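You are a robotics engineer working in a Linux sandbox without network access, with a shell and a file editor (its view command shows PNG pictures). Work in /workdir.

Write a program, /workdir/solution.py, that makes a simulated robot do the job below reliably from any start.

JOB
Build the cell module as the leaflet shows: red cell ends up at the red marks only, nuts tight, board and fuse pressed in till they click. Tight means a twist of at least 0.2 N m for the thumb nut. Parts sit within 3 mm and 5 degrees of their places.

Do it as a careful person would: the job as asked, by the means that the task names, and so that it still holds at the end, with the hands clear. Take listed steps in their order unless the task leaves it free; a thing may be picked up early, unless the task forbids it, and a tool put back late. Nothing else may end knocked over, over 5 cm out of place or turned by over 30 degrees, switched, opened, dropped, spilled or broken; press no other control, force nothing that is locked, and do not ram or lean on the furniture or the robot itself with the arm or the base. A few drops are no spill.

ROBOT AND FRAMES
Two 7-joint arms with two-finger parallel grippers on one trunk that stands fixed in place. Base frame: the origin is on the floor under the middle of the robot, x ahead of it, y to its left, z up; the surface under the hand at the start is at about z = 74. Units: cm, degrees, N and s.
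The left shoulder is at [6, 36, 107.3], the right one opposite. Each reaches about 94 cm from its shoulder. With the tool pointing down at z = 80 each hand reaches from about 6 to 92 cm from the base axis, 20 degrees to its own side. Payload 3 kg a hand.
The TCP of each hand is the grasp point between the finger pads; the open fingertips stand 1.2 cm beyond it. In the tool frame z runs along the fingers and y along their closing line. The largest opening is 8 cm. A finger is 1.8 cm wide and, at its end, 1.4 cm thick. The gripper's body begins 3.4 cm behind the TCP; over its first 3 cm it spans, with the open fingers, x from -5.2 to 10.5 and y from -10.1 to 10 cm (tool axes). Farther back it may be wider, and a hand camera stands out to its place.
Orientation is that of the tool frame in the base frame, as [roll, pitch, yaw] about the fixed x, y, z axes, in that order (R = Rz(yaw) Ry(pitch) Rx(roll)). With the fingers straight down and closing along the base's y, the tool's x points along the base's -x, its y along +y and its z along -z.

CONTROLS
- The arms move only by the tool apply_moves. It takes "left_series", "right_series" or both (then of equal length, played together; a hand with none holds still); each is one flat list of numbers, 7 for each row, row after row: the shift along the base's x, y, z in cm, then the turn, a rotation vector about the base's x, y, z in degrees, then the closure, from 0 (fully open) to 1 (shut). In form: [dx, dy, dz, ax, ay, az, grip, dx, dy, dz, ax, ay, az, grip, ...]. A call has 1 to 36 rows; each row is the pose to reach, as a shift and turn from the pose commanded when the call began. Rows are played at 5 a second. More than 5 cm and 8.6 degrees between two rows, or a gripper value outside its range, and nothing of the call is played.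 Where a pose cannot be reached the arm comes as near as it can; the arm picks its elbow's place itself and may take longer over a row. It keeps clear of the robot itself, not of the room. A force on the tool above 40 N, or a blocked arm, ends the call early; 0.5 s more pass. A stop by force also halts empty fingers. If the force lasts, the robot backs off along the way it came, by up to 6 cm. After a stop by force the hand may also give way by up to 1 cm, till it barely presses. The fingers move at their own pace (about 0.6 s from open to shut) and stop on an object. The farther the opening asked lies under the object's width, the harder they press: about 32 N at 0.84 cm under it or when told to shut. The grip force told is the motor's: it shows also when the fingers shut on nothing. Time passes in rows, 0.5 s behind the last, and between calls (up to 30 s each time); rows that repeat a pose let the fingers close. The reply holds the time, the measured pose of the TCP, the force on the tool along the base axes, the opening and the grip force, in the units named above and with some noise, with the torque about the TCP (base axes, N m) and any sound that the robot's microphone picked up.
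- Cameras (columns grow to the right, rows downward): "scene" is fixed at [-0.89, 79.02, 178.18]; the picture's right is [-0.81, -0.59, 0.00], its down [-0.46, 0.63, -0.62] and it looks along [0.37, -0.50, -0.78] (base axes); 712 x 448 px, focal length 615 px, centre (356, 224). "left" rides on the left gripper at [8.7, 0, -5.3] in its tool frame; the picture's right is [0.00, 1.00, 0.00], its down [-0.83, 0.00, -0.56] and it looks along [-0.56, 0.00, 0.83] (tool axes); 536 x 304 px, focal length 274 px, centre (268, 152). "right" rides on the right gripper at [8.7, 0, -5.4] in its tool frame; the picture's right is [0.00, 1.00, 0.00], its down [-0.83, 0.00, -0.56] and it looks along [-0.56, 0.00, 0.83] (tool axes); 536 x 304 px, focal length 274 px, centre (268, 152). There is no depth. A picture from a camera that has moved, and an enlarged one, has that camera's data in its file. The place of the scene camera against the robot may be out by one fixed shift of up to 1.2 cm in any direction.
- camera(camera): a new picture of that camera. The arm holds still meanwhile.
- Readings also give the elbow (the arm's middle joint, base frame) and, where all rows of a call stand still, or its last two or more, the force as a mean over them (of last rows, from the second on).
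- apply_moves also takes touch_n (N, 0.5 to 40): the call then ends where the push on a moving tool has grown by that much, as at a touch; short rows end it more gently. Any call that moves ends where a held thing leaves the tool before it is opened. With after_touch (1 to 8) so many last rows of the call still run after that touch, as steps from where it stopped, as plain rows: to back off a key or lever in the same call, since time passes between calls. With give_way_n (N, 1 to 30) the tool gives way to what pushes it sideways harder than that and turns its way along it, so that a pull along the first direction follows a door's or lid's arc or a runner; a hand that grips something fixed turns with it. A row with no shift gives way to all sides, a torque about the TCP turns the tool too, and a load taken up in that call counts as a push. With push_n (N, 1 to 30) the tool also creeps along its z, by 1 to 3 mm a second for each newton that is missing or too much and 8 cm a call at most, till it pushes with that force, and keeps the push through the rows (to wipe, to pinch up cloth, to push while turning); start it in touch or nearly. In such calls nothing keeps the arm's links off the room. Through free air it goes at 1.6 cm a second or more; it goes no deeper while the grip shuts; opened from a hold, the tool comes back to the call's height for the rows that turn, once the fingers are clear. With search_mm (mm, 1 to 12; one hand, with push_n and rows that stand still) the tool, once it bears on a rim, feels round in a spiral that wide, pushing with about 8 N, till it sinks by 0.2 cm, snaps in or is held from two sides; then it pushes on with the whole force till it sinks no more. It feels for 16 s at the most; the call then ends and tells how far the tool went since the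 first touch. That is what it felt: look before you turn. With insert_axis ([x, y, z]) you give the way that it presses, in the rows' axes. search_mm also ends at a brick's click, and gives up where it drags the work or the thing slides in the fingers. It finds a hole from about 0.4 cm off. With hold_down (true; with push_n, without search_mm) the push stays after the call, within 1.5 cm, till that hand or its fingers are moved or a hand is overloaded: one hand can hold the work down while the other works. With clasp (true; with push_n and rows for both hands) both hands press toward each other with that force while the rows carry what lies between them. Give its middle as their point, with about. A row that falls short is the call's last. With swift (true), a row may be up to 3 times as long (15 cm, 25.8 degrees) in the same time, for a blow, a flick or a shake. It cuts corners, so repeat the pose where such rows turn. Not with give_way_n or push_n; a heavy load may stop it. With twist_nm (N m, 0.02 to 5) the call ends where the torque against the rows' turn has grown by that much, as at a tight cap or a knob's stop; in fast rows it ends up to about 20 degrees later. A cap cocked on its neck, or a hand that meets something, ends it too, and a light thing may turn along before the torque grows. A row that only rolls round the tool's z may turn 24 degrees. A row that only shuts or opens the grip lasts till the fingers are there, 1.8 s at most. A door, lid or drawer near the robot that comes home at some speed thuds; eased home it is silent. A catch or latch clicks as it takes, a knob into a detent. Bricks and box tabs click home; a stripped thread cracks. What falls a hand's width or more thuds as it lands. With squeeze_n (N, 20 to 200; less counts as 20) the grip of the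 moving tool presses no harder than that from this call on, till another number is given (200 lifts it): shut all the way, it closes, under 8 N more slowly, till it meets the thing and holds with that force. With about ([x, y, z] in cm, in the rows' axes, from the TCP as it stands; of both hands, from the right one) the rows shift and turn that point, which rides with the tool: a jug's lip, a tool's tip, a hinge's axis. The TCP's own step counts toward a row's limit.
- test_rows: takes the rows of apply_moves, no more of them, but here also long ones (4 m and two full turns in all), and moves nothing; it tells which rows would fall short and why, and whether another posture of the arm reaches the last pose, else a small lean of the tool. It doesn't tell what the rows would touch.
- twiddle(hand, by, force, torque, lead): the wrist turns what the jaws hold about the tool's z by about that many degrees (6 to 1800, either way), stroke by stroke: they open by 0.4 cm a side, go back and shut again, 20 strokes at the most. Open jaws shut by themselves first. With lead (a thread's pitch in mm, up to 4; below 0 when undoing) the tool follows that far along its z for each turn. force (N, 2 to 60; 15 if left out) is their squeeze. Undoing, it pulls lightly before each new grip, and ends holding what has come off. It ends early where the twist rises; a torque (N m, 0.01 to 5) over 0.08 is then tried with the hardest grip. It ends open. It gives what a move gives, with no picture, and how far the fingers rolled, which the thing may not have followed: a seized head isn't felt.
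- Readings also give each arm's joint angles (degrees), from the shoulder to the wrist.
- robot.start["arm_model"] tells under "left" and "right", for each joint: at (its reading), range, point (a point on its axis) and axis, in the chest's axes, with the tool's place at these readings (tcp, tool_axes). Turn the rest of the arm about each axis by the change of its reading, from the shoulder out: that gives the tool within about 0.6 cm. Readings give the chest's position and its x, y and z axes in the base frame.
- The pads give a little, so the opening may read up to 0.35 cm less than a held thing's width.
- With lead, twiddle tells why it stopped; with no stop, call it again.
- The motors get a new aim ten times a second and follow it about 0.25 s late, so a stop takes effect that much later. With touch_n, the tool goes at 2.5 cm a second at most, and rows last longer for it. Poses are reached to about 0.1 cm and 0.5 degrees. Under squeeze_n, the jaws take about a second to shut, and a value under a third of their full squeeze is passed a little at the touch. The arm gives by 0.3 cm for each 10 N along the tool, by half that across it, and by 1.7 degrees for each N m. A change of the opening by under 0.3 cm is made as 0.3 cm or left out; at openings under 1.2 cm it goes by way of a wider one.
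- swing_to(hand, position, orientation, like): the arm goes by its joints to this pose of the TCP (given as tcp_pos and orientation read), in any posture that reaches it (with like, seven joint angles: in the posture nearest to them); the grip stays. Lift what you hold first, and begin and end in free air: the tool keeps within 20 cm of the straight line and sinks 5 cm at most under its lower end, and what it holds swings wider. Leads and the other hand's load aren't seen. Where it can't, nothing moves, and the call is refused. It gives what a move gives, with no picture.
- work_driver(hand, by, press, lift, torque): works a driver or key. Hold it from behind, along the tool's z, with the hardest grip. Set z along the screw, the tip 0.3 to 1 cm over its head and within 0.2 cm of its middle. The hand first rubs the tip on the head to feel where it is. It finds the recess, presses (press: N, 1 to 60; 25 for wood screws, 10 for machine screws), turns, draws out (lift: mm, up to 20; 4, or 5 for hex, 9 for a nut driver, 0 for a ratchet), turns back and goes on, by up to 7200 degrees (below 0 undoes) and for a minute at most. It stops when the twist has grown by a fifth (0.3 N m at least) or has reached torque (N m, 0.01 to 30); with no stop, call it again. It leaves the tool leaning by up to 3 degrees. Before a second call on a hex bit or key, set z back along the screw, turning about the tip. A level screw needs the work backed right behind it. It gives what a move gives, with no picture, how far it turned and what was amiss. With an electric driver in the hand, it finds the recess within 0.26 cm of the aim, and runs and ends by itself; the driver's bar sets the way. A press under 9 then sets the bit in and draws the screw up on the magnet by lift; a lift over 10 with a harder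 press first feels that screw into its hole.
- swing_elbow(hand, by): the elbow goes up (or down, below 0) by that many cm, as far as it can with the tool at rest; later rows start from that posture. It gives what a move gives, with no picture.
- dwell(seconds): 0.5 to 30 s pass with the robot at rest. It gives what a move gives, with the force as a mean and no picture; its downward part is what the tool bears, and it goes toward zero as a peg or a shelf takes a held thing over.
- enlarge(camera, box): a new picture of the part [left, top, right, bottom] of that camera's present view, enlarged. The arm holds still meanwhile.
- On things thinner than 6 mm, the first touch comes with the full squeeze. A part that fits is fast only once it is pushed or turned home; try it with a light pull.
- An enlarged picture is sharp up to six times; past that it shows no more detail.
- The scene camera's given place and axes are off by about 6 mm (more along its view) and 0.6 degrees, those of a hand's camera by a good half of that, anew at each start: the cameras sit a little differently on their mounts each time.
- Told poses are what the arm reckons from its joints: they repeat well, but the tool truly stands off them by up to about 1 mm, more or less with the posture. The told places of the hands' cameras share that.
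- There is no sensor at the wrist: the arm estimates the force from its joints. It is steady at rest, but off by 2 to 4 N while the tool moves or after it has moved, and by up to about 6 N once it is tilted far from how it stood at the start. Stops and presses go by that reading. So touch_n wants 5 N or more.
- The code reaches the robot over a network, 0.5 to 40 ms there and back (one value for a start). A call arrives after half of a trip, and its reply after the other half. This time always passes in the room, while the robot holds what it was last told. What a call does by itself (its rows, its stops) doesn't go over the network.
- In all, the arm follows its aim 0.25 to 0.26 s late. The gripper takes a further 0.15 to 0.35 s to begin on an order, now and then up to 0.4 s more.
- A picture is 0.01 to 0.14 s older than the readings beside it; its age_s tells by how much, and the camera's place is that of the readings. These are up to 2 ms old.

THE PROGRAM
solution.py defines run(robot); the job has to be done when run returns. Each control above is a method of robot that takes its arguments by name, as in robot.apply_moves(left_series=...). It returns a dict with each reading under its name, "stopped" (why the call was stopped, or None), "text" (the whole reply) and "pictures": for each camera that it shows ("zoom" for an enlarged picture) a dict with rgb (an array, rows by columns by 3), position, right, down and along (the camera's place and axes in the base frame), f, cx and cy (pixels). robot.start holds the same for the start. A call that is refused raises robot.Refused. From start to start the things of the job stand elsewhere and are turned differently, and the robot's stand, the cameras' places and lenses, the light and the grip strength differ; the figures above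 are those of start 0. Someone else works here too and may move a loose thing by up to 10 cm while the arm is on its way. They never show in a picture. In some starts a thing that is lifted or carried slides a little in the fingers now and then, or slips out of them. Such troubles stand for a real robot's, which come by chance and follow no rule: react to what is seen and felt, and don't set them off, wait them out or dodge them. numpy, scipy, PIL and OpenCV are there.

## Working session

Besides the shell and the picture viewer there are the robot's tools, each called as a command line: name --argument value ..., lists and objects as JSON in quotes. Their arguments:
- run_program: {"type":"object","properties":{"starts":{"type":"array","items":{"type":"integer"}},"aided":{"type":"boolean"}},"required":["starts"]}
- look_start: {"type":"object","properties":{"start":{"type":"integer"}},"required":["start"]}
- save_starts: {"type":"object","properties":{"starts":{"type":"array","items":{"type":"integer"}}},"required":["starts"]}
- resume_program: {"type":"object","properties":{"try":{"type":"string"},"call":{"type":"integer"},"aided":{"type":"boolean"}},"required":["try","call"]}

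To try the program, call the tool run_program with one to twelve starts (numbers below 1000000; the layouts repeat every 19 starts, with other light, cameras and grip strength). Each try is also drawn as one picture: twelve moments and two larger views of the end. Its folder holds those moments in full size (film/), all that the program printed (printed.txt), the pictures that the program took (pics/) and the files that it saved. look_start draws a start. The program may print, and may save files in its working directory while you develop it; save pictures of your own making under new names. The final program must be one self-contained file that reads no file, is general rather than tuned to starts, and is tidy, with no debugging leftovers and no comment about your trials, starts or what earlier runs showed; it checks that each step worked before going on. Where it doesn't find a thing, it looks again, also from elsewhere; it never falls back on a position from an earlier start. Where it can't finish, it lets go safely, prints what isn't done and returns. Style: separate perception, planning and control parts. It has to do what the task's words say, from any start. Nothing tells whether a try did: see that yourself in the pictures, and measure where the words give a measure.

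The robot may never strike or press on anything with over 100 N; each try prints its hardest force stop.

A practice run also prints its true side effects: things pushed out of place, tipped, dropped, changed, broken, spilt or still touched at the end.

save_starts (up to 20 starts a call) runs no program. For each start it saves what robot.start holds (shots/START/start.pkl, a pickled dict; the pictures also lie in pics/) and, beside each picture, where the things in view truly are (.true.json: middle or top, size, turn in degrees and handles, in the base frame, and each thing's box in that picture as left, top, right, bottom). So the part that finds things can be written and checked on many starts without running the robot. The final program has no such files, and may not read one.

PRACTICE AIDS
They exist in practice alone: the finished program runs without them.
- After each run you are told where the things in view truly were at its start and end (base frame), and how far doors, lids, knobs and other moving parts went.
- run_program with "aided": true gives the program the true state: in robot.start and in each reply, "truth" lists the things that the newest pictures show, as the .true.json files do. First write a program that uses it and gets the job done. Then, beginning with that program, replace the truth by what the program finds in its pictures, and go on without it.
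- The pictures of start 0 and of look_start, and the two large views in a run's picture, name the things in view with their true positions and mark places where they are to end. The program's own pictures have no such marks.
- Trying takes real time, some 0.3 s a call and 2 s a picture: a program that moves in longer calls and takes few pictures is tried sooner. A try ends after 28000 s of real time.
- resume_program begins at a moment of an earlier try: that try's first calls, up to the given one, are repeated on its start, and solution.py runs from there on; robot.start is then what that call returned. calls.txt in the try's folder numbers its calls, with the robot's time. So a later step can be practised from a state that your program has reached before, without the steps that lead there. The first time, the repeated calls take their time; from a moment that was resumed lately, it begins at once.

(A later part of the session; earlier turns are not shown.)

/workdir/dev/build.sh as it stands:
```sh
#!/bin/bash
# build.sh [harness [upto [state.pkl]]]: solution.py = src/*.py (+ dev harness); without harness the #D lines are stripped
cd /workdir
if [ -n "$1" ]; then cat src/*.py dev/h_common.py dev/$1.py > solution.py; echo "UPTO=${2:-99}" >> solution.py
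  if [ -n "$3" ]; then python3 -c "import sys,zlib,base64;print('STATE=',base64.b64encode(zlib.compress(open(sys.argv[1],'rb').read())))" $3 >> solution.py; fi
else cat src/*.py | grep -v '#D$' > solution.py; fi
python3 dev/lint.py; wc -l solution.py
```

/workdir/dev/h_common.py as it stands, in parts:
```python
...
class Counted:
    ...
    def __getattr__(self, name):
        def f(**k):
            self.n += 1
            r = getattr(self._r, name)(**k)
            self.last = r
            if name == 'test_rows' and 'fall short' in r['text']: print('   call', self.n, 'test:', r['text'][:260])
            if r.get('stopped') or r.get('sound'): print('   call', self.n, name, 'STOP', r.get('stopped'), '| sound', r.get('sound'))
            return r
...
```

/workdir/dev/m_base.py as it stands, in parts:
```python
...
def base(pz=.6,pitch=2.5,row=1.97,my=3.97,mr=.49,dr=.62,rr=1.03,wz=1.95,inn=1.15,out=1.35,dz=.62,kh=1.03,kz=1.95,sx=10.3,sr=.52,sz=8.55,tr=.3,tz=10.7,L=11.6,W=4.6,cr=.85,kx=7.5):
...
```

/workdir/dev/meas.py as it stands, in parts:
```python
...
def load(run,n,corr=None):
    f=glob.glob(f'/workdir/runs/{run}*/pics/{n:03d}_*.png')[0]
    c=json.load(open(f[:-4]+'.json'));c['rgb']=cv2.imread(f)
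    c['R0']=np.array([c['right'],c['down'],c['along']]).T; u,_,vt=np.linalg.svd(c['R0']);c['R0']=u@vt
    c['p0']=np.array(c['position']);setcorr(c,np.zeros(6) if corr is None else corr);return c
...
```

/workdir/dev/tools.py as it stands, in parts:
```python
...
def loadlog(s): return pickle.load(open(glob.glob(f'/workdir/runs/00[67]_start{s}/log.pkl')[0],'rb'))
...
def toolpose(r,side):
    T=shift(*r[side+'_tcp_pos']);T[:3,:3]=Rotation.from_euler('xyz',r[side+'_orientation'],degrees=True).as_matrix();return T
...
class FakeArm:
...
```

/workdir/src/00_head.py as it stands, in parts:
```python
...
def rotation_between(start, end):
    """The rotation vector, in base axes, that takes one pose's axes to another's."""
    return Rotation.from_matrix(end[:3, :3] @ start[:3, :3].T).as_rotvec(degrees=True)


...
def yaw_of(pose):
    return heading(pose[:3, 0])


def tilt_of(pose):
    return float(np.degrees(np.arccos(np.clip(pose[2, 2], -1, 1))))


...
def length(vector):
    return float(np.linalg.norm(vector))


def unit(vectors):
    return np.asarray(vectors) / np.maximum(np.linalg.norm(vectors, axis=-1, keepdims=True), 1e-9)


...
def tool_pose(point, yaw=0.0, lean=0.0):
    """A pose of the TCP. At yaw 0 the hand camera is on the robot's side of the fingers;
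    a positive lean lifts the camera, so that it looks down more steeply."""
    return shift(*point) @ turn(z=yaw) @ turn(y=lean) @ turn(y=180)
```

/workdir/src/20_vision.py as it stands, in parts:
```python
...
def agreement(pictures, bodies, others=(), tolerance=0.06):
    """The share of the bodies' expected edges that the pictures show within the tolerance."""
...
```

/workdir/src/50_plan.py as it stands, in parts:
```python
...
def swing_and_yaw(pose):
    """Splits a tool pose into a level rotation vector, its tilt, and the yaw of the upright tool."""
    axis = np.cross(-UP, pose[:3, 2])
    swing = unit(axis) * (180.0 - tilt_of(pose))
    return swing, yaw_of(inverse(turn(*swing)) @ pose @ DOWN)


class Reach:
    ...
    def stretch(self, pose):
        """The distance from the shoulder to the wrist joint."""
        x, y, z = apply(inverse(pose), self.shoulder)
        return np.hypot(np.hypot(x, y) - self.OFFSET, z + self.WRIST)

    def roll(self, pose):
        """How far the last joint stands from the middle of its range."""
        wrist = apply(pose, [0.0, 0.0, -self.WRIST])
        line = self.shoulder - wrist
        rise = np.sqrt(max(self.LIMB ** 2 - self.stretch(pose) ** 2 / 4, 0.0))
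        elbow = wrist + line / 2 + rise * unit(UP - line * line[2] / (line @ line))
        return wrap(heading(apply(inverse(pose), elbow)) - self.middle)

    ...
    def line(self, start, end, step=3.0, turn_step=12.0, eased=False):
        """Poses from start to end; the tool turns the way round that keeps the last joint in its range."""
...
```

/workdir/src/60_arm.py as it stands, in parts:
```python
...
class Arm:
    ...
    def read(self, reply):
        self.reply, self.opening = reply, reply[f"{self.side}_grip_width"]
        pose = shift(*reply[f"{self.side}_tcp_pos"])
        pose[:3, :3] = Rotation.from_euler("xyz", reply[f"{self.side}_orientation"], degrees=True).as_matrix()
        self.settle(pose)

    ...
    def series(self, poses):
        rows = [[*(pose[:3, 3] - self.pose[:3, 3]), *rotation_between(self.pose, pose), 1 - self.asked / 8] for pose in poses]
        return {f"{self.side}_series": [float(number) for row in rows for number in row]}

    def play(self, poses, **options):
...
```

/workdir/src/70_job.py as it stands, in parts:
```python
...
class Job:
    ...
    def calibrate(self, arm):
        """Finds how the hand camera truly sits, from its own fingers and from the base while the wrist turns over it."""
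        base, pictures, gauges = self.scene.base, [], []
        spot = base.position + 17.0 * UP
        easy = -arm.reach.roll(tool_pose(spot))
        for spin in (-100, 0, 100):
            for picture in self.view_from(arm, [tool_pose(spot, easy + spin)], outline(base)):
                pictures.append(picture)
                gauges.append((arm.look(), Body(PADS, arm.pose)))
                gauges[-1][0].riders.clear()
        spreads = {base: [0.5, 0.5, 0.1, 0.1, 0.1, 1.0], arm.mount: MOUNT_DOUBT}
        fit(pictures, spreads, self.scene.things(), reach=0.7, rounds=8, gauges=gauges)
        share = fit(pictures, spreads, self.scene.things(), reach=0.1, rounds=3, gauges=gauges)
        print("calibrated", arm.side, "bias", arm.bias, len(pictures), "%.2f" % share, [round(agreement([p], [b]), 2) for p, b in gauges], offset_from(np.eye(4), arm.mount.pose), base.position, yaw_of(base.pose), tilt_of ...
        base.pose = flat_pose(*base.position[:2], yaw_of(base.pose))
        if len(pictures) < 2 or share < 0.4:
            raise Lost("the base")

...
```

run_program --starts '[14,9]' --aided true

```text
start 14: the program crashed; ended at 41 s after 43 calls; force stops 0; side effects: none; picture: runs/018_start14/film.png
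truly, at the start (base frame, cm): battery base middle [46.4, -4.3, 79.4], turned -86.0 degrees; battery cell middle [49.9, 34.9, 77.5], turned 118.0 degrees; battery cell middle [37.5, 20.0, 77.9], turned 137.0 degrees; battery cell middle [52.5, 20.0, 77.9], turned -176.0 degrees; battery cell middle [42.5, 24.0, 77.9], turned -129.0 degrees; battery cell middle [36.6, 39.7, 77.5], turned -169.0 degrees; battery cell middle [47.5, 16.0, 77.9], turned -35.0 degrees; battery cell middle [34.3, 9.2, 77.5], turned 30.0 degrees; battery cell middle [61.9, 30.5, 77.5], turned -41.0 degrees; battery cell middle [37.5, 16.0, 77.9], turned 106.0 degrees; battery cell middle [60.9, 25.3, 77.5], turned -74.0 degrees; battery cell middle [42.5, 20.0, 77.9], turned -160.0 degrees; battery cell middle [37.5, 24.0, 77.9], turned -113.0 degrees; battery cell middle [47.5, 28.0, 77.9], turned -66.0 degrees; long contact strip middle [32.4, -33.7, 74.7], turned -94.0 degrees; short contact strip middle [41.3, -30.1, 74.7], turned -93.0 degrees
truly, at the end (base frame, cm): battery base middle [46.4, -4.3, 79.4], turned -86.0 degrees; battery cell middle [49.9, 34.9, 77.5], turned 118.0 degrees; battery cell middle [37.5, 20.0, 77.9], turned 137.0 degrees; battery cell middle [52.5, 20.0, 77.9], turned -176.0 degrees; battery cell middle [42.5, 24.0, 77.9], turned -129.0 degrees; battery cell middle [47.5, 16.0, 77.9], turned -35.0 degrees; battery cell middle [34.3, 9.2, 77.5], turned 30.0 degrees; battery cell middle [61.9, 30.5, 77.5], turned -41.0 degrees; battery cell middle [37.5, 16.0, 77.9], turned 106.0 degrees; battery cell middle [60.9, 25.3, 77.5], turned -74.0 degrees; battery cell middle [42.5, 20.0, 77.9], turned -160.0 degrees; battery cell middle [37.5, 24.0, 77.9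], turned -113.0 degrees; battery cell middle [47.5, 28.0, 77.9], turned -66.0 degrees; long contact strip middle [32.4, -33.7, 74.7], turned -94.0 degrees; short contact strip middle [41.3, -30.1, 74.7], turned -93.0 degrees; clamp bar middle [47.7, -33.1, 75.0], turned -89.0 degrees
  [1]  [2]calibrated right bias [ 0.02 -0.12 -0.06] 3 0.93 [np.float64(0.94), np.float64(0.93), np.float64(0.94)] [-0.25 -0.09 -0.1  -0.11 -0.36  0.02] [46.38 -4.26 74.06] -85.51839722522806 0.06031149397689633
   call 41 test: right hand would fall short: row 5, 6 (row 5: joint 2, 7 at its end (1 is at the shoulder); short by 3.9 cm and 101.0 degrees; another posture of the arm reaches the last pose)
   call 42 test: right hand would fall short: row 5, 6 (row 5: joint 2, 7 at its end (1 is at the shoulder); short by 3.8 cm and 99.0 degrees; another posture of the arm reaches the last pose)
   call 43 test: right hand would fall short: row 6, 7 (row 6: joint 2, 7 at its end (1 is at the shoulder); short by 3.8 cm and 102.0 degrees; another posture of the arm reaches the last pose)
Traceback (most recent call last):
  File "solution.py", line 1749, in run
    t0=time.time();robot,job,done=begin(robot)
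                                  ~~~~~^^^^^^^
  File "solution.py", line 1738, in begin
    job.get_to_know(); save_state(job, robot, 0)
    ~~~~~~~~~~~~~~~^^
  File "solution.py", line 1537, in get_to_know
    self.calibrate(arm)
    ~~~~~~~~~~~~~~^^^^^
  File "solution.py", line 1513, in calibrate
    for picture in self.view_from(arm, [tool_pose(spot, easy + spin)], outline(base)):
                   ~~~~~~~~~~~~~~^^^^^^^^^^^^^^^^^^^^^^^^^^^^^^^^^^^^^^^^^^^^^^^^^^^^
  File "solution.py", line 1489, in view_from
    route = clear and self.use(arm).way_to(pose, 8.0)
                      ~~~~~~~~^^^^^
  File "solution.py", line 1476, in use
    other.park()
    ~~~~~~~~~~^^
  File "solution.py", line 1424, in park
    self.travel(self.rest)
    ~~~~~~~~~~~^^^^^^^^^^^
  File "solution.py", line 1415, in travel
    raise Lost(f"a way for the {self.side} arm")
<run_path>.Lost: a way for the right arm

start 9: the program ran to its end; ended at 108 s after 79 calls; force stops 0; side effects: none; picture: runs/018_start9/film.png
truly, at the start (base frame, cm): battery base middle [60.4, -12.4, 79.4], turned -82.0 degrees; battery cell middle [53.6, 27.3, 77.5], turned 33.0 degrees; battery cell middle [49.0, 10.9, 77.9], turned 142.0 degrees; battery cell middle [63.9, 12.3, 77.9], turned -171.0 degrees; battery cell middle [53.6, 15.3, 77.9], turned -124.0 degrees; battery cell middle [46.1, 31.9, 77.5], turned 157.0 degrees; battery cell middle [59.3, 7.8, 77.9], turned -30.0 degrees; battery cell middle [54.3, 7.3, 77.9], turned 17.0 degrees; battery cell middle [59.6, 31.1, 77.5], turned 133.0 degrees; battery cell middle [49.4, 6.9, 77.9], turned 111.0 degrees; battery cell middle [64.3, 8.3, 77.9], turned 158.0 degrees; battery cell middle [54.0, 11.3,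 77.9], turned -155.0 degrees; battery cell middle [48.6, 14.8, 77.9], turned -108.0 degrees; battery cell middle [58.2, 19.8, 77.9], turned -61.0 degrees; long contact strip middle [42.2, -22.9, 74.7], turned 98.0 degrees; short contact strip middle [46.5, -41.0, 74.7], turned 131.0 degrees
truly, at the end (base frame, cm): battery base middle [60.4, -12.4, 79.4], turned -82.0 degrees; battery cell middle [53.6, 27.3, 77.5], turned 33.0 degrees; battery cell middle [49.0, 10.9, 77.9], turned 142.0 degrees; battery cell middle [63.9, 12.3, 77.9], turned -171.0 degrees; battery cell middle [53.6, 15.3, 77.9], turned -124.0 degrees; battery cell middle [46.1, 31.9, 77.5], turned 157.0 degrees; battery cell middle [59.3, 7.8, 77.9], turned -30.0 degrees; battery cell middle [59.5, -20.0, 78.2], turned -5.0 degrees; battery cell middle [59.6, 31.1, 77.5], turned 133.0 degrees; battery cell middle [49.3, 6.9, 77.9], turned 111.0 degrees; battery cell middle [64.3, 8.3, 77.9], turned 158.0 degrees; battery cell middle [54.0, 11.3, 77.9], turned -155.0 degrees; battery cell middle [48.6, 14.8, 77.9], turned -108.0 degrees; battery cell middle [58.2, 19.8, 77.9], turned -61.0 degrees; long contact strip middle [42.2, -22.9, 74.7], turned 98.0 degrees; short contact strip middle [46.5, -41.0, 74.7], turned 131.0 degrees
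  [1]  [2]calibrated right bias [ 0.09  0.07 -0.05] 3 0.88 [np.float64(0.95), np.float64(0.95), np.float64(0.95)] [ 0.07 -0.22  0.   -0.   -0.16 -0.26] [ 60.36 -12.32  74.06] -82.13957088986584 0.1431213625654748
   call 43 test: left hand would fall short: row 5, 6 (row 5: joint 7 at its end (1 is at the shoulder); short by 3.2 cm and 62.0 degrees; another posture of the arm reaches the last pose)
   call 44 test: left hand would fall short: row 5, 6 (row 5: joint 7 at its end (1 is at the shoulder); short by 3.2 cm and 62.0 degrees; another posture of the arm reaches the last pose)
   call 45 test: left hand would fall short: row 6, 7 (row 6: joint 7 at its end (1 is at the shoulder); short by 3.4 cm and 61.0 degrees; another posture of the arm reaches the last pose)
  [3]  [4]calibrated left bias [-0.18  0.08  0.06] 2 0.95 [np.float64(0.95), np.float64(0.93)] [ 0.2   0.23 -0.39  0.02 -0.04  0.23] [ 60.41 -12.35  73.98] -82.21381010389894 0.021140353853339216
[ 35. -60.] [88.33 43.33] 24 things
== 0 cell 7 of the long row call 53 real 49
  [5]  look cell strange 0.0 share 0.80 [-0.04  0.01  0.  ] [54.27  7.36 77.94]
  gripped right 2.03 [0.  0.  3.4] (None, 2.1, 120, 0.0, 0.0, 0.0, 0.0, 0.0) [-0.03 -0.07  0.04]
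  [6]  place base 1 0.81 [-0.06  0.04  0.01 -0.   -0.   -0.09]
  [7]  hold 0.75 [ 0.01 -0.03 -0.01] [0.15 0.26 0.  ]
  [8]  place base 1 0.84 [ 0.05 -0.01  0.03 -0.   -0.    0.08]
   call 77 apply_moves STOP stopped in row 9 (right hand): the force on the tool changed by as much as was asked; the commanded pose now lies on the row's line, as far along as the tool got | sound None
  seat True 0.01 [-3.1, 0.9, 1.0] [-0.   -0.02]
```

```bash
cd /workdir; cat > /tmp/a.py <<'E'
exec(open('/workdir/dev/tools.py').read())
for side,spot in (('right',[46.4,-4.3,91]),('left',[60.4,-12.4,91])):
    a=FakeArm(side);R=a.reach;print(side,R.middle,R.half_range,R.shoulder)
    easy=-R.roll(tool_pose(spot));rest=tool_pose([42,1.3*R.shoulder[1],112])
    for sp in(-100,0,100):
        p=tool_pose(spot,easy+sp);L=R.line(p,rest,25,50);print(easy+sp,R.roll(p),R.stretch(p),R.roll(rest),[round(swing_and_yaw(q)[1]) for q in L],[round(R.roll(q)) for q in L])
log,tr=loadlog(14)
for t,sd,c,r in log:
    T=toolpose(r,sd);print(t,sd,T[:3,3],round(swing_and_yaw(T)[1]),round(FakeArm(sd).reach.roll(T)),r[sd+'_joint angles'],r[sd+'_elbow'])
st=pickle.load(open('/workdir/shots/0/start.pkl','rb'));print(st['arm_model']['right'])
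E
python3 /tmp/a.py
```

```text
right 45.0 164.0 [  6.01 -36.   107.29]
-16.87348458930974 -100.0 42.77230026925211 -28.296374238139833 [-8, 0] [-69, -28]
83.12651541069026 2.842170943040401e-14 42.77230026925211 -28.296374238139833 [42, 0] [-19, -28]
183.12651541069027 100.0 42.7723002692521 -28.296374238139833 [137, 92, 46, 0] [64, 31, 1, -28]
left -45.0 164.0 [  6.01  36.   107.29]
-186.66490885604446 -100.0 64.15855579294107 28.296374238139833 [-140, -93, -47, 0] [-61, -26, 4, 28]
-86.66490885604446 0.0 64.15855579294106 28.296374238139833 [-58, -29, 0] [18, 28, 28]
13.335091143955538 100.0 64.15855579294106 28.296374238139833 [9, 4, 0] [85, 61, 28]
s left [ 48.1   33.95 112.79] 0 47 [3.7, -10.1, -1.2, 118.9, 0.7, 92.9, 2.6] [8.6, 35.99, 139.9]
s right [ 48.07 -40.03 112.83] 0 -41 [-1.4, -9.9, -3.1, 118.7, -2.0, 92.9, -3.8] [8.6, -36.51, 139.8]
s left [ 48.16  10.13 112.86] 0 72 [15.1, 1.1, 12.3, 106.5, 9.9, 92.1, 26.2] [13.9, 32.1, 138.7]
s right [ 48.09 -14.13 112.9 ] 0 -68 [11.3, -2.2, 12.1, 110.2, 9.0, 92.2, 22.4] [12.41, -32.99, 139.22]
b right [47.01 -4.33 92.32] 0 -72 [17.8, 16.7, 16.7, 118.5, 8.4, 64.0, 30.0] [21.1, -28.62, 135.31]
b right [38.32 -4.3  90.37] 0 -100 [25.2, -0.6, 19.5, 150.0, -12.4, 25.3, 55.7] [11.49, -30.29, 139.0]
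b right [46.12 -5.78 92.23] 80 -12 [20.8, 11.0, 19.3, 127.0, -15.8, 55.6, -29.5] [17.8, -28.61, 136.82]
b right [42.61 -0.52 93.49] -45 -128 [28.3, 5.3, 14.7, 134.3, 5.5, 41.0, 83.9] [14.59, -28.99, 138.01]
b right [ 41.16  -7.35 105.43] 30 -52 [25.4, -6.5, 12.5, 126.1, 3.6, 75.1, 6.3] [9.2, -32.51, 139.58]
b left [47.11 -4.27 92.32] 0 79 [24.2, 24.9, 17.8, 106.7, 7.8, 66.3, 37.4] [23.58, 25.28, 132.68]
b left [38.33 -4.29 90.35] 0 106 [36.6, 8.8, 15.0, 137.1, -16.7, 30.3, 65.6] [14.91, 26.71, 137.3]
b left [46.21 -2.93 92.27] -80 16 [25.9, 20.5, 21.8, 113.6, -17.8, 61.2, -22.4] [21.09, 25.31, 134.21]
b left [42.65 -8.14 93.43] 45 135 [38.1, 14.6, 11.4, 121.6, 3.1, 43.9, 92.5] [17.39, 25.01, 135.8]
b left [ 41.21  -1.35 105.52] -30 59 [29.6, 3.5, 15.9, 114.5, 3.3, 76.5, 14.0] [13.4, 29.2, 138.39]
{'at': [16.7, 5.83, 5.11, 107.31, -0.59, 66.89, 21.97], 'range': [[-164.0, 164.0], [-99.0, 99.0], [-164.0, 164.0], [6.0, 174.0], [-164.0, 164.0], [-33.0, 179.0], [-209.0, 119.0]], 'point': [[6.0, -36.0, 0.0], [6.0, -36.0, 0.0], [9.08, -35.08, 31.44], [16.7, -32.02, 30.6], [52.47, -17.65, 23.11], [52.47, -17.65, 23.11], [60.63, -14.36, 12.41]], 'axis': [[0.0, 0.0, 1.0], [-0.2873, 0.9578, 0.0], [0.0974, 0.0292, 0.9948], [-0.3711, 0.9286, 0.0091], [0.8527, 0.3446, -0.3926], [-0.3748, 0.9271, -0.0003], [0.0, -0.0004, -1.0]], 'slides': [False, False, False, False, False, False, False], 'tcp': [60.63, -14.36, 2.41], 'tool_axes': [[-1.0, -0.0008, 0.0], [-0.0008, 1.0, -0.0004], [0.0, -0.0004, -1.0]]}
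```

```bash
cd /workdir; python3 - <<'E'
p='src/60_arm.py'; s=open(p).read()
s=s.replace("""        rows = [[*(pose[:3, 3] - self.pose[:3, 3]), *rotation_between(self.pose, pose), 1 - self.asked / 8] for pose in poses]
        return {f"{self.side}_series": [float(number) for row in rows for number in row]}
""","""        \"\"\"The poses as rows; a turn that goes on past 180 degrees keeps its sense.\"\"\"
        numbers, last = [], np.zeros(3)
        for pose in poses:
            spin = rotation_between(self.pose, pose)
            last = min((spin, spin - 360 * unit(spin)), key=lambda one: length(one - last))
            numbers += [*(pose[:3, 3] - self.pose[:3, 3]), *last, 1 - self.asked / 8]
        return {f"{self.side}_series": [float(number) for number in numbers]}
""")
open(p,'w').write(s)
p='dev/h_common.py'; s=open(p).read()
s=s.replace("""            if r.get('stopped') or r.get('sound'): print('   call', self.n, name, 'STOP', r.get('stopped'), '| sound', r.get('sound'))""","""            if r.get('stopped') or r.get('sound'): print('   call', self.n, name, 'STOP', (r.get('stopped') or '').replace('the force on the tool changed by as much as was asked; the commanded pose now lies on the row\\'s line, as far along as the tool got', 'touch'), '| sound', r.get('sound'))""")
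open(p,'w').write(s)
p='src/70_job.py'; s=open(p).read()
s=s.replace("[round(agreement([p], [b]), 2) for p, b in gauges]","np.array([agreement([p], [b]) for p, b in gauges])").replace("""base.position, yaw_of(base.pose), tilt_of(base.pose))""","""base.position, np.array([yaw_of(base.pose), tilt_of(base.pose)]))""")
open(p,'w').write(s)
E
dev/build.sh h2 16
```

```text
1761 solution.py
```

run_program --starts '[14,4]' --aided true

```text
start 14: the program ran to its end; ended at 419 s after 357 calls; force stops 0; side effects: none; picture: runs/019_start14/film.png
truly, at the start (base frame, cm): battery base middle [46.4, -4.3, 79.4], turned -86.0 degrees; battery cell middle [49.9, 34.9, 77.5], turned 118.0 degrees; battery cell middle [37.5, 20.0, 77.9], turned 137.0 degrees; battery cell middle [52.5, 20.0, 77.9], turned -176.0 degrees; battery cell middle [42.5, 24.0, 77.9], turned -129.0 degrees; battery cell middle [36.6, 39.7, 77.5], turned -169.0 degrees; battery cell middle [47.5, 16.0, 77.9], turned -35.0 degrees; battery cell middle [34.3, 9.2, 77.5], turned 30.0 degrees; battery cell middle [61.9, 30.5, 77.5], turned -41.0 degrees; battery cell middle [37.5, 16.0, 77.9], turned 106.0 degrees; battery cell middle [60.9, 25.3, 77.5], turned -74.0 degrees; battery cell middle [42.5, 20.0, 77.9], turned -160.0 degrees; battery cell middle [37.5, 24.0, 77.9], turned -113.0 degrees; battery cell middle [47.5, 28.0, 77.9], turned -66.0 degrees; long contact strip middle [32.4, -33.7, 74.7], turned -94.0 degrees; short contact strip middle [41.3, -30.1, 74.7], turned -93.0 degrees
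truly, at the end (base frame, cm): battery base middle [46.4, -4.3, 79.4], turned -86.0 degrees; battery cell middle [48.5, -6.6, 78.2], turned 77.0 degrees; battery cell middle [48.0, 0.7, 78.2], turned 126.0 degrees; battery cell middle [44.9, -11.9, 78.2], turned 158.0 degrees; battery cell middle [44.0, 0.4, 78.2], turned -161.0 degrees; battery cell middle [36.7, 40.0, 77.8], turned -174.0 degrees; battery cell middle [44.4, -4.5, 78.2], turned -61.0 degrees; battery cell middle [43.8, 2.9, 78.2], turned 35.0 degrees; battery cell middle [44.3, -1.9, 78.2], turned -81.0 degrees; battery cell middle [48.3, -4.2, 78.2], turned 96.0 degrees; battery cell middle [44.6, -6.9, 78.2], turned -115.0 degrees; battery cell middle [44.7, -9.4, 78.2], turned 174.0 degrees; battery cell middle [48.1, -1.7, 78.2], turned -139.0 degrees; battery cell middle [48.6, -9.2, 78.2], turned -97.0 degrees; long contact strip middle [32.4, -33.7, 74.7], turned -94.0 degrees; short contact strip middle [41.3, -30.1, 74.7], turned -93.0 degrees
 0.    0.   -0.   -0.1 ]
  seat False -0.02 [0.9, 1.0, 4.0] [ 0.01 -0.04]
== 10 cell 3 of the short row call 296 real 192
  [45]  look cell strange 0.0 share 0.70 [ 0.02 -0.07  0.01] [37.44 23.99 77.93]
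  gripped left 2.02 [0.  0.  3.4] (None, 2.1, -60, 0.0, 0.0, 0.0, 0.0, 0.0) [-0.02 -0.03  0.02]
  [46]  place base 1 1.00 [ 0.01 -0.01 -0.   -0.    0.    0.02]
  [47]  hold 0.75 [-0.02 -0.03 -0.02] [ 0.27 -0.56 -0.  ]
  [48]  place base 1 0.88 [-0.02 -0.02  0.    0.   -0.    0.03]
   call 318 apply_moves STOP stopped in row 9 (left hand): touch | sound None
  seat True 0.05 [1.6, 0.3, 0.1] [-0.   -0.09]
== 11 cell 2 of the short row call 320 real 206
  [49]  look cell strange 0.0 share 0.92 [ 0.06  0.01 -0.01] [37.5 20.  77.9]
  gripped left 2.02 [ 0.   0.  -3.4] (None, 2.1, -75, 0.0, 0.0, 0.0, 0.0, 0.0) [-0.08  0.04  0.03]
  [50]  place base 1 0.96 [-0.03 -0.    0.   -0.    0.    0.06]
  [51]  hold 0.89 [ 0.02 -0.    0.01] [0.06 0.91 0.  ]
  [52]  place base 1 0.91 [ 0.02  0.01 -0.   -0.    0.   -0.05]
   call 342 apply_moves STOP stopped in row 9 (left hand): touch | sound None
  seat True 0.02 [0.2, -0.7, 2.3] [ 0.03 -0.01]
== 12 cell 1 of the short row call 344 real 219
  [53]  look cell strange 0.0 share 0.97 [0.01 0.04 0.01] [36.59 39.67 77.51]
  gripped left 2.02 [0.  0.  3.4] (None, 2.1, -45, 0.0, 0.0, 0.0, 0.0, 0.0) [-0.04 -0.   -0.06]
   call 357 apply_moves STOP stopped in row 5 (left hand): the held thing left the tool; the commanded pose is now the measured one | sound None
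Traceback (most recent call last):
  File "solution.py", line 1757, in run
    try: job.install(seat)
         ~~~~~~~~~~~^^^^^^
  File "solution.py", line 1694, in install
    self.deliver(move)
    ~~~~~~~~~~~~^^^^^^
  File "solution.py", line 1679, in deliver
    home = self.line_up(arm, seat, move.place)
  File "solution.py", line 1660, in line_up
    pictures = self.view_from(arm, views, outline(holder))
  File "solution.py", line 1496, in view_from
    arm.travel(pose, 8.0, route)
    ~~~~~~~~~~^^^^^^^^^^^^^^^^^^
  File "solution.py", line 1425, in travel
    self.follow(route)
    ~~~~~~~~~~~^^^^^^^
  File "solution.py", line 1404, in follow
    stopped = self.play(poses + corners[-1:])
  File "solution.py", line 1388, in play
    stopped = self.call("apply_moves", **self.series(poses[:count]), **options)
  File "solution.py", line 1369, in call
    raise Lost(f"the {name}, which slipped out of the fingers")
<run_path>.Lost: the cell, which slipped out of the fingers

start 4: the program ran to its end; ended at 342 s after 285 calls; force stops 0; side effects: none; picture: runs/019_start4/film.png
truly, at the start (base frame, cm): battery base middle [65.0, -2.4, 79.4], turned -86.0 degrees; battery cell middle [58.2, 27.6, 77.9], turned 97.0 degrees; battery cell middle [48.8, 22.3, 77.9], turned 144.0 degrees; battery cell middle [63.7, 24.2, 77.9], turned -169.0 degrees; battery cell middle [53.2, 26.9, 77.9], turned -122.0 degrees; battery cell middle [47.8, 30.3, 77.9], turned -75.0 degrees; battery cell middle [59.2, 19.6, 77.9], turned -28.0 degrees; battery cell middle [51.4, 9.9, 77.5], turned 143.0 degrees; battery cell middle [77.1, 31.4, 77.5], turned -56.0 degrees; battery cell middle [49.3, 18.4, 77.9], turned 113.0 degrees; battery cell middle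 [64.2, 20.3, 77.9], turned 160.0 degrees; battery cell middle [53.7, 23.0, 77.9], turned -153.0 degrees; battery cell middle [48.3, 26.3, 77.9], turned -106.0 degrees; battery cell middle [57.7, 31.5, 77.9], turned -59.0 degrees; long contact strip middle [43.9, -15.6, 74.7], turned -92.0 degrees; short contact strip middle [54.0, -27.7, 74.7], turned 109.0 degrees
truly, at the end (base frame, cm): battery base middle [65.0, -2.4, 79.4], turned -86.0 degrees; battery cell middle [63.2, -5.0, 78.2], turned 71.0 degrees; battery cell middle [62.7, 2.4, 78.2], turned 130.0 degrees; battery cell middle [63.6, -10.0, 78.2], turned 165.0 degrees; battery cell middle [67.4, -7.2, 78.2], turned -147.0 degrees; battery cell middle [67.2, -4.7, 78.2], turned -101.0 degrees; battery cell middle [59.2, 19.6, 77.9], turned -28.0 degrees; battery cell middle [62.6, 4.8, 78.2], turned 147.0 degrees; battery cell middle [77.1, 31.4, 77.5], turned -56.0 degrees; battery cell middle [63.0, -2.6, 78.2], turned 102.0 degrees; battery cell middle [64.2, 20.3, 77.9], turned 160.0 degrees; battery cell middle [63.4, -7.5, 78.2], turned -179.0 degrees; battery cell middle [63.0, 0.0, 78.2], turned -139.0 degrees; battery cell middle [61.4, 31.4, 76.4], turned -88.0 degrees; long contact strip middle [43.9, -15.6, 74.7], turned -92.0 degrees; short contact strip middle [54.0, -27.7, 74.7], turned 109.0 degrees
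.06 -0.01 -0.02] [ 0.13  0.06 -0.01]
  [32]  place base 1 0.93 [-0.01 -0.03  0.    0.   -0.    0.  ]
  seat False 0.07 [-1.3, 0.6, 3.9] [0.06 0.05]
== 7 cell 6 of the short row call 224 real 151
  [33]  look cell strange 0.0 share 0.75 [-0.01 -0.    0.01] [53.17 27.03 77.9 ]
  gripped left 2.03 [ 0.   0.  -3.4] (None, 2.1, -60, 0.0, 0.0, 0.0, 0.0, 0.0) [-0.05 -0.01  0.11]
  [34]  place base 1 0.89 [ 0.01  0.01 -0.01 -0.    0.   -0.12]
  [35]  hold 0.90 [0.01 0.   0.02] [-0.13  0.5  -0.  ]
  [36]  place base 1 0.96 [-0.05 -0.04 -0.01 -0.    0.   -0.03]
  seat False 0.00 [-0.4, 0.1, 4.9] [ 0.03 -0.01]
== 8 cell 5 of the short row call 248 real 166
  [37]  look cell strange 0.0 share 0.76 [-0.03 -0.08 -0.03] [47.7  30.34 77.88]
  gripped left 2.03 [0.  0.  3.4] (None, 2.1, -60, 0.0, 0.0, 0.0, 0.0, 0.0) [0.02 0.01 0.  ]
  [38]  place base 1 0.98 [ 0.04  0.04  0.    0.   -0.    0.02]
  [39]  hold 0.77 [-0.05 -0.03 -0.05] [ 0.2  -0.11  0.01]
  [40]  place base 1 0.93 [-0.03 -0.01  0.    0.   -0.   -0.03]
   call 270 apply_moves STOP stopped in row 8 (left hand): touch | sound None
  seat True 0.07 [-0.7, -0.4, 1.7] [0.02 0.02]
== 9 cell 4 of the short row call 272 real 180
  [41]  look cell strange 0.0 share 0.81 [-0.09 -0.05  0.  ] [57.63 31.62 77.89]
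  gripped left 2.03 [ 0.   0.  -3.4] (None, 2.1, -60, 0.0, 0.0, 0.0, 0.0, 0.0) [ 0.03  0.04 -0.06]
   call 285 apply_moves STOP stopped in row 6 (left hand): the held thing left the tool; the commanded pose is now the measured one | sound None
Traceback (most recent call last):
  File "solution.py", line 1757, in run
    try: job.install(seat)
         ~~~~~~~~~~~^^^^^^
  File "solution.py", line 1694, in install
    self.deliver(move)
    ~~~~~~~~~~~~^^^^^^
  File "solution.py", line 1679, in deliver
    home = self.line_up(arm, seat, move.place)
  File "solution.py", line 1660, in line_up
    pictures = self.view_from(arm, views, outline(holder))
  File "solution.py", line 1496, in view_from
    arm.travel(pose, 8.0, route)
    ~~~~~~~~~~^^^^^^^^^^^^^^^^^^
  File "solution.py", line 1425, in travel
    self.follow(route)
    ~~~~~~~~~~~^^^^^^^
  File "solution.py", line 1404, in follow
    stopped = self.play(poses + corners[-1:])
  File "solution.py", line 1388, in play
    stopped = self.call("apply_moves", **self.series(poses[:count]), **options)
  File "solution.py", line 1369, in call
    raise Lost(f"the {name}, which slipped out of the fingers")
<run_path>.Lost: the cell, which slipped out of the fingers
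```

```bash
cd /workdir; ls runs/019_start4/film; python3 - <<'E'
import cv2,glob,numpy as np
ims=[]
for r in ('019_start4','019_start14'):
    f=sorted(glob.glob(f'/workdir/runs/{r}/film/*'))
    print(f[-3:], cv2.imread(f[-1]).shape)
    F=cv2.imread(f'/workdir/runs/{r}/film.png');print(F.shape)
    ims.append(F[int(F.shape[0]*0.55):])
cv2.imwrite('/workdir/v/a.png',np.vstack(ims))
E
grep -h "seat \|hold" runs/019_start14/printed.txt | cut -c1-90 | head -30
```

```text
00_0s.png
01_20s.png
02_49s.png
03_84s.png
04_99s.png
05_117s.png
06_152s.png
07_180s.png
08_211s.png
09_250s.png
10_295s.png
11_342s.png
['/workdir/runs/019_start4/film/09_250s.png', '/workdir/runs/019_start4/film/10_295s.png', '/workdir/runs/019_start4/film/11_342s.png'] (400, 640, 3)
(1000, 1280, 3)
['/workdir/runs/019_start14/film/09_307s.png', '/workdir/runs/019_start14/film/10_378s.png', '/workdir/runs/019_start14/film/11_419s.png'] (400, 640, 3)
(1000, 1280, 3)
  [7]  hold 0.76 [ 0.03  0.02 -0.02] [-0.2  -0.08  0.  ]
  seat True 0.07 [0.8, 0.1, 0.4] [-0.04 -0.03]
  [11]  hold 0.88 [-0.   -0.01  0.01] [0.25 0.65 0.  ]
  seat True 0.15 [0.8, 0.3, 2.0] [-0.02  0.02]
  [15]  hold 0.97 [-0.07 -0.   -0.03] [ 0.07 -0.58  0.01]
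  seat True 0.08 [-0.5, 0.3, 1.5] [0.   0.01]
  [19]  hold 0.89 [-0.01 -0.    0.02] [ 0.08  0.77 -0.01]
  seat True 0.01 [-0.5, -0.3, 0.1] [-0.02  0.01]
  [23]  hold 0.93 [-0.05  0.01  0.01] [-0.01 -0.79  0.01]
  seat True 0.03 [0.8, 0.1, 1.1] [ 0.02 -0.04]
  [27]  hold 0.87 [ 0.02  0.02 -0.01] [-0.24  0.49 -0.  ]
  seat True 0.03 [1.8, -1.0, 2.6] [0.02 0.04]
  [31]  hold 0.83 [ 0.    0.03 -0.02] [-0.32 -0.36 -0.  ]
  seat True 0.09 [0.2, -1.5, 0.8] [ 0.01 -0.03]
  [35]  hold 0.96 [-0.    0.03 -0.02] [-0.33  0.37  0.01]
  seat False 0.03 [0.8, 0.7, 5.4] [-0.   -0.02]
  [39]  hold 0.88 [-0.01  0.01 -0.05] [-0.04 -0.34  0.  ]
  seat True 0.06 [0.7, -1.1, 1.1] [0.04 0.04]
  [43]  hold 0.92 [ 0.04 -0.03 -0.02] [ 0.37  0.86 -0.  ]
  seat False -0.02 [0.9, 1.0, 4.0] [ 0.01 -0.04]
  [47]  hold 0.75 [-0.02 -0.03 -0.02] [ 0.27 -0.56 -0.  ]
  seat True 0.05 [1.6, 0.3, 0.1] [-0.   -0.09]
  [51]  hold 0.89 [ 0.02 -0.    0.01] [0.06 0.91 0.  ]
  seat True 0.02 [0.2, -0.7, 2.3] [ 0.03 -0.01]
    pictures = self.view_from(arm, views, outline(holder))
```

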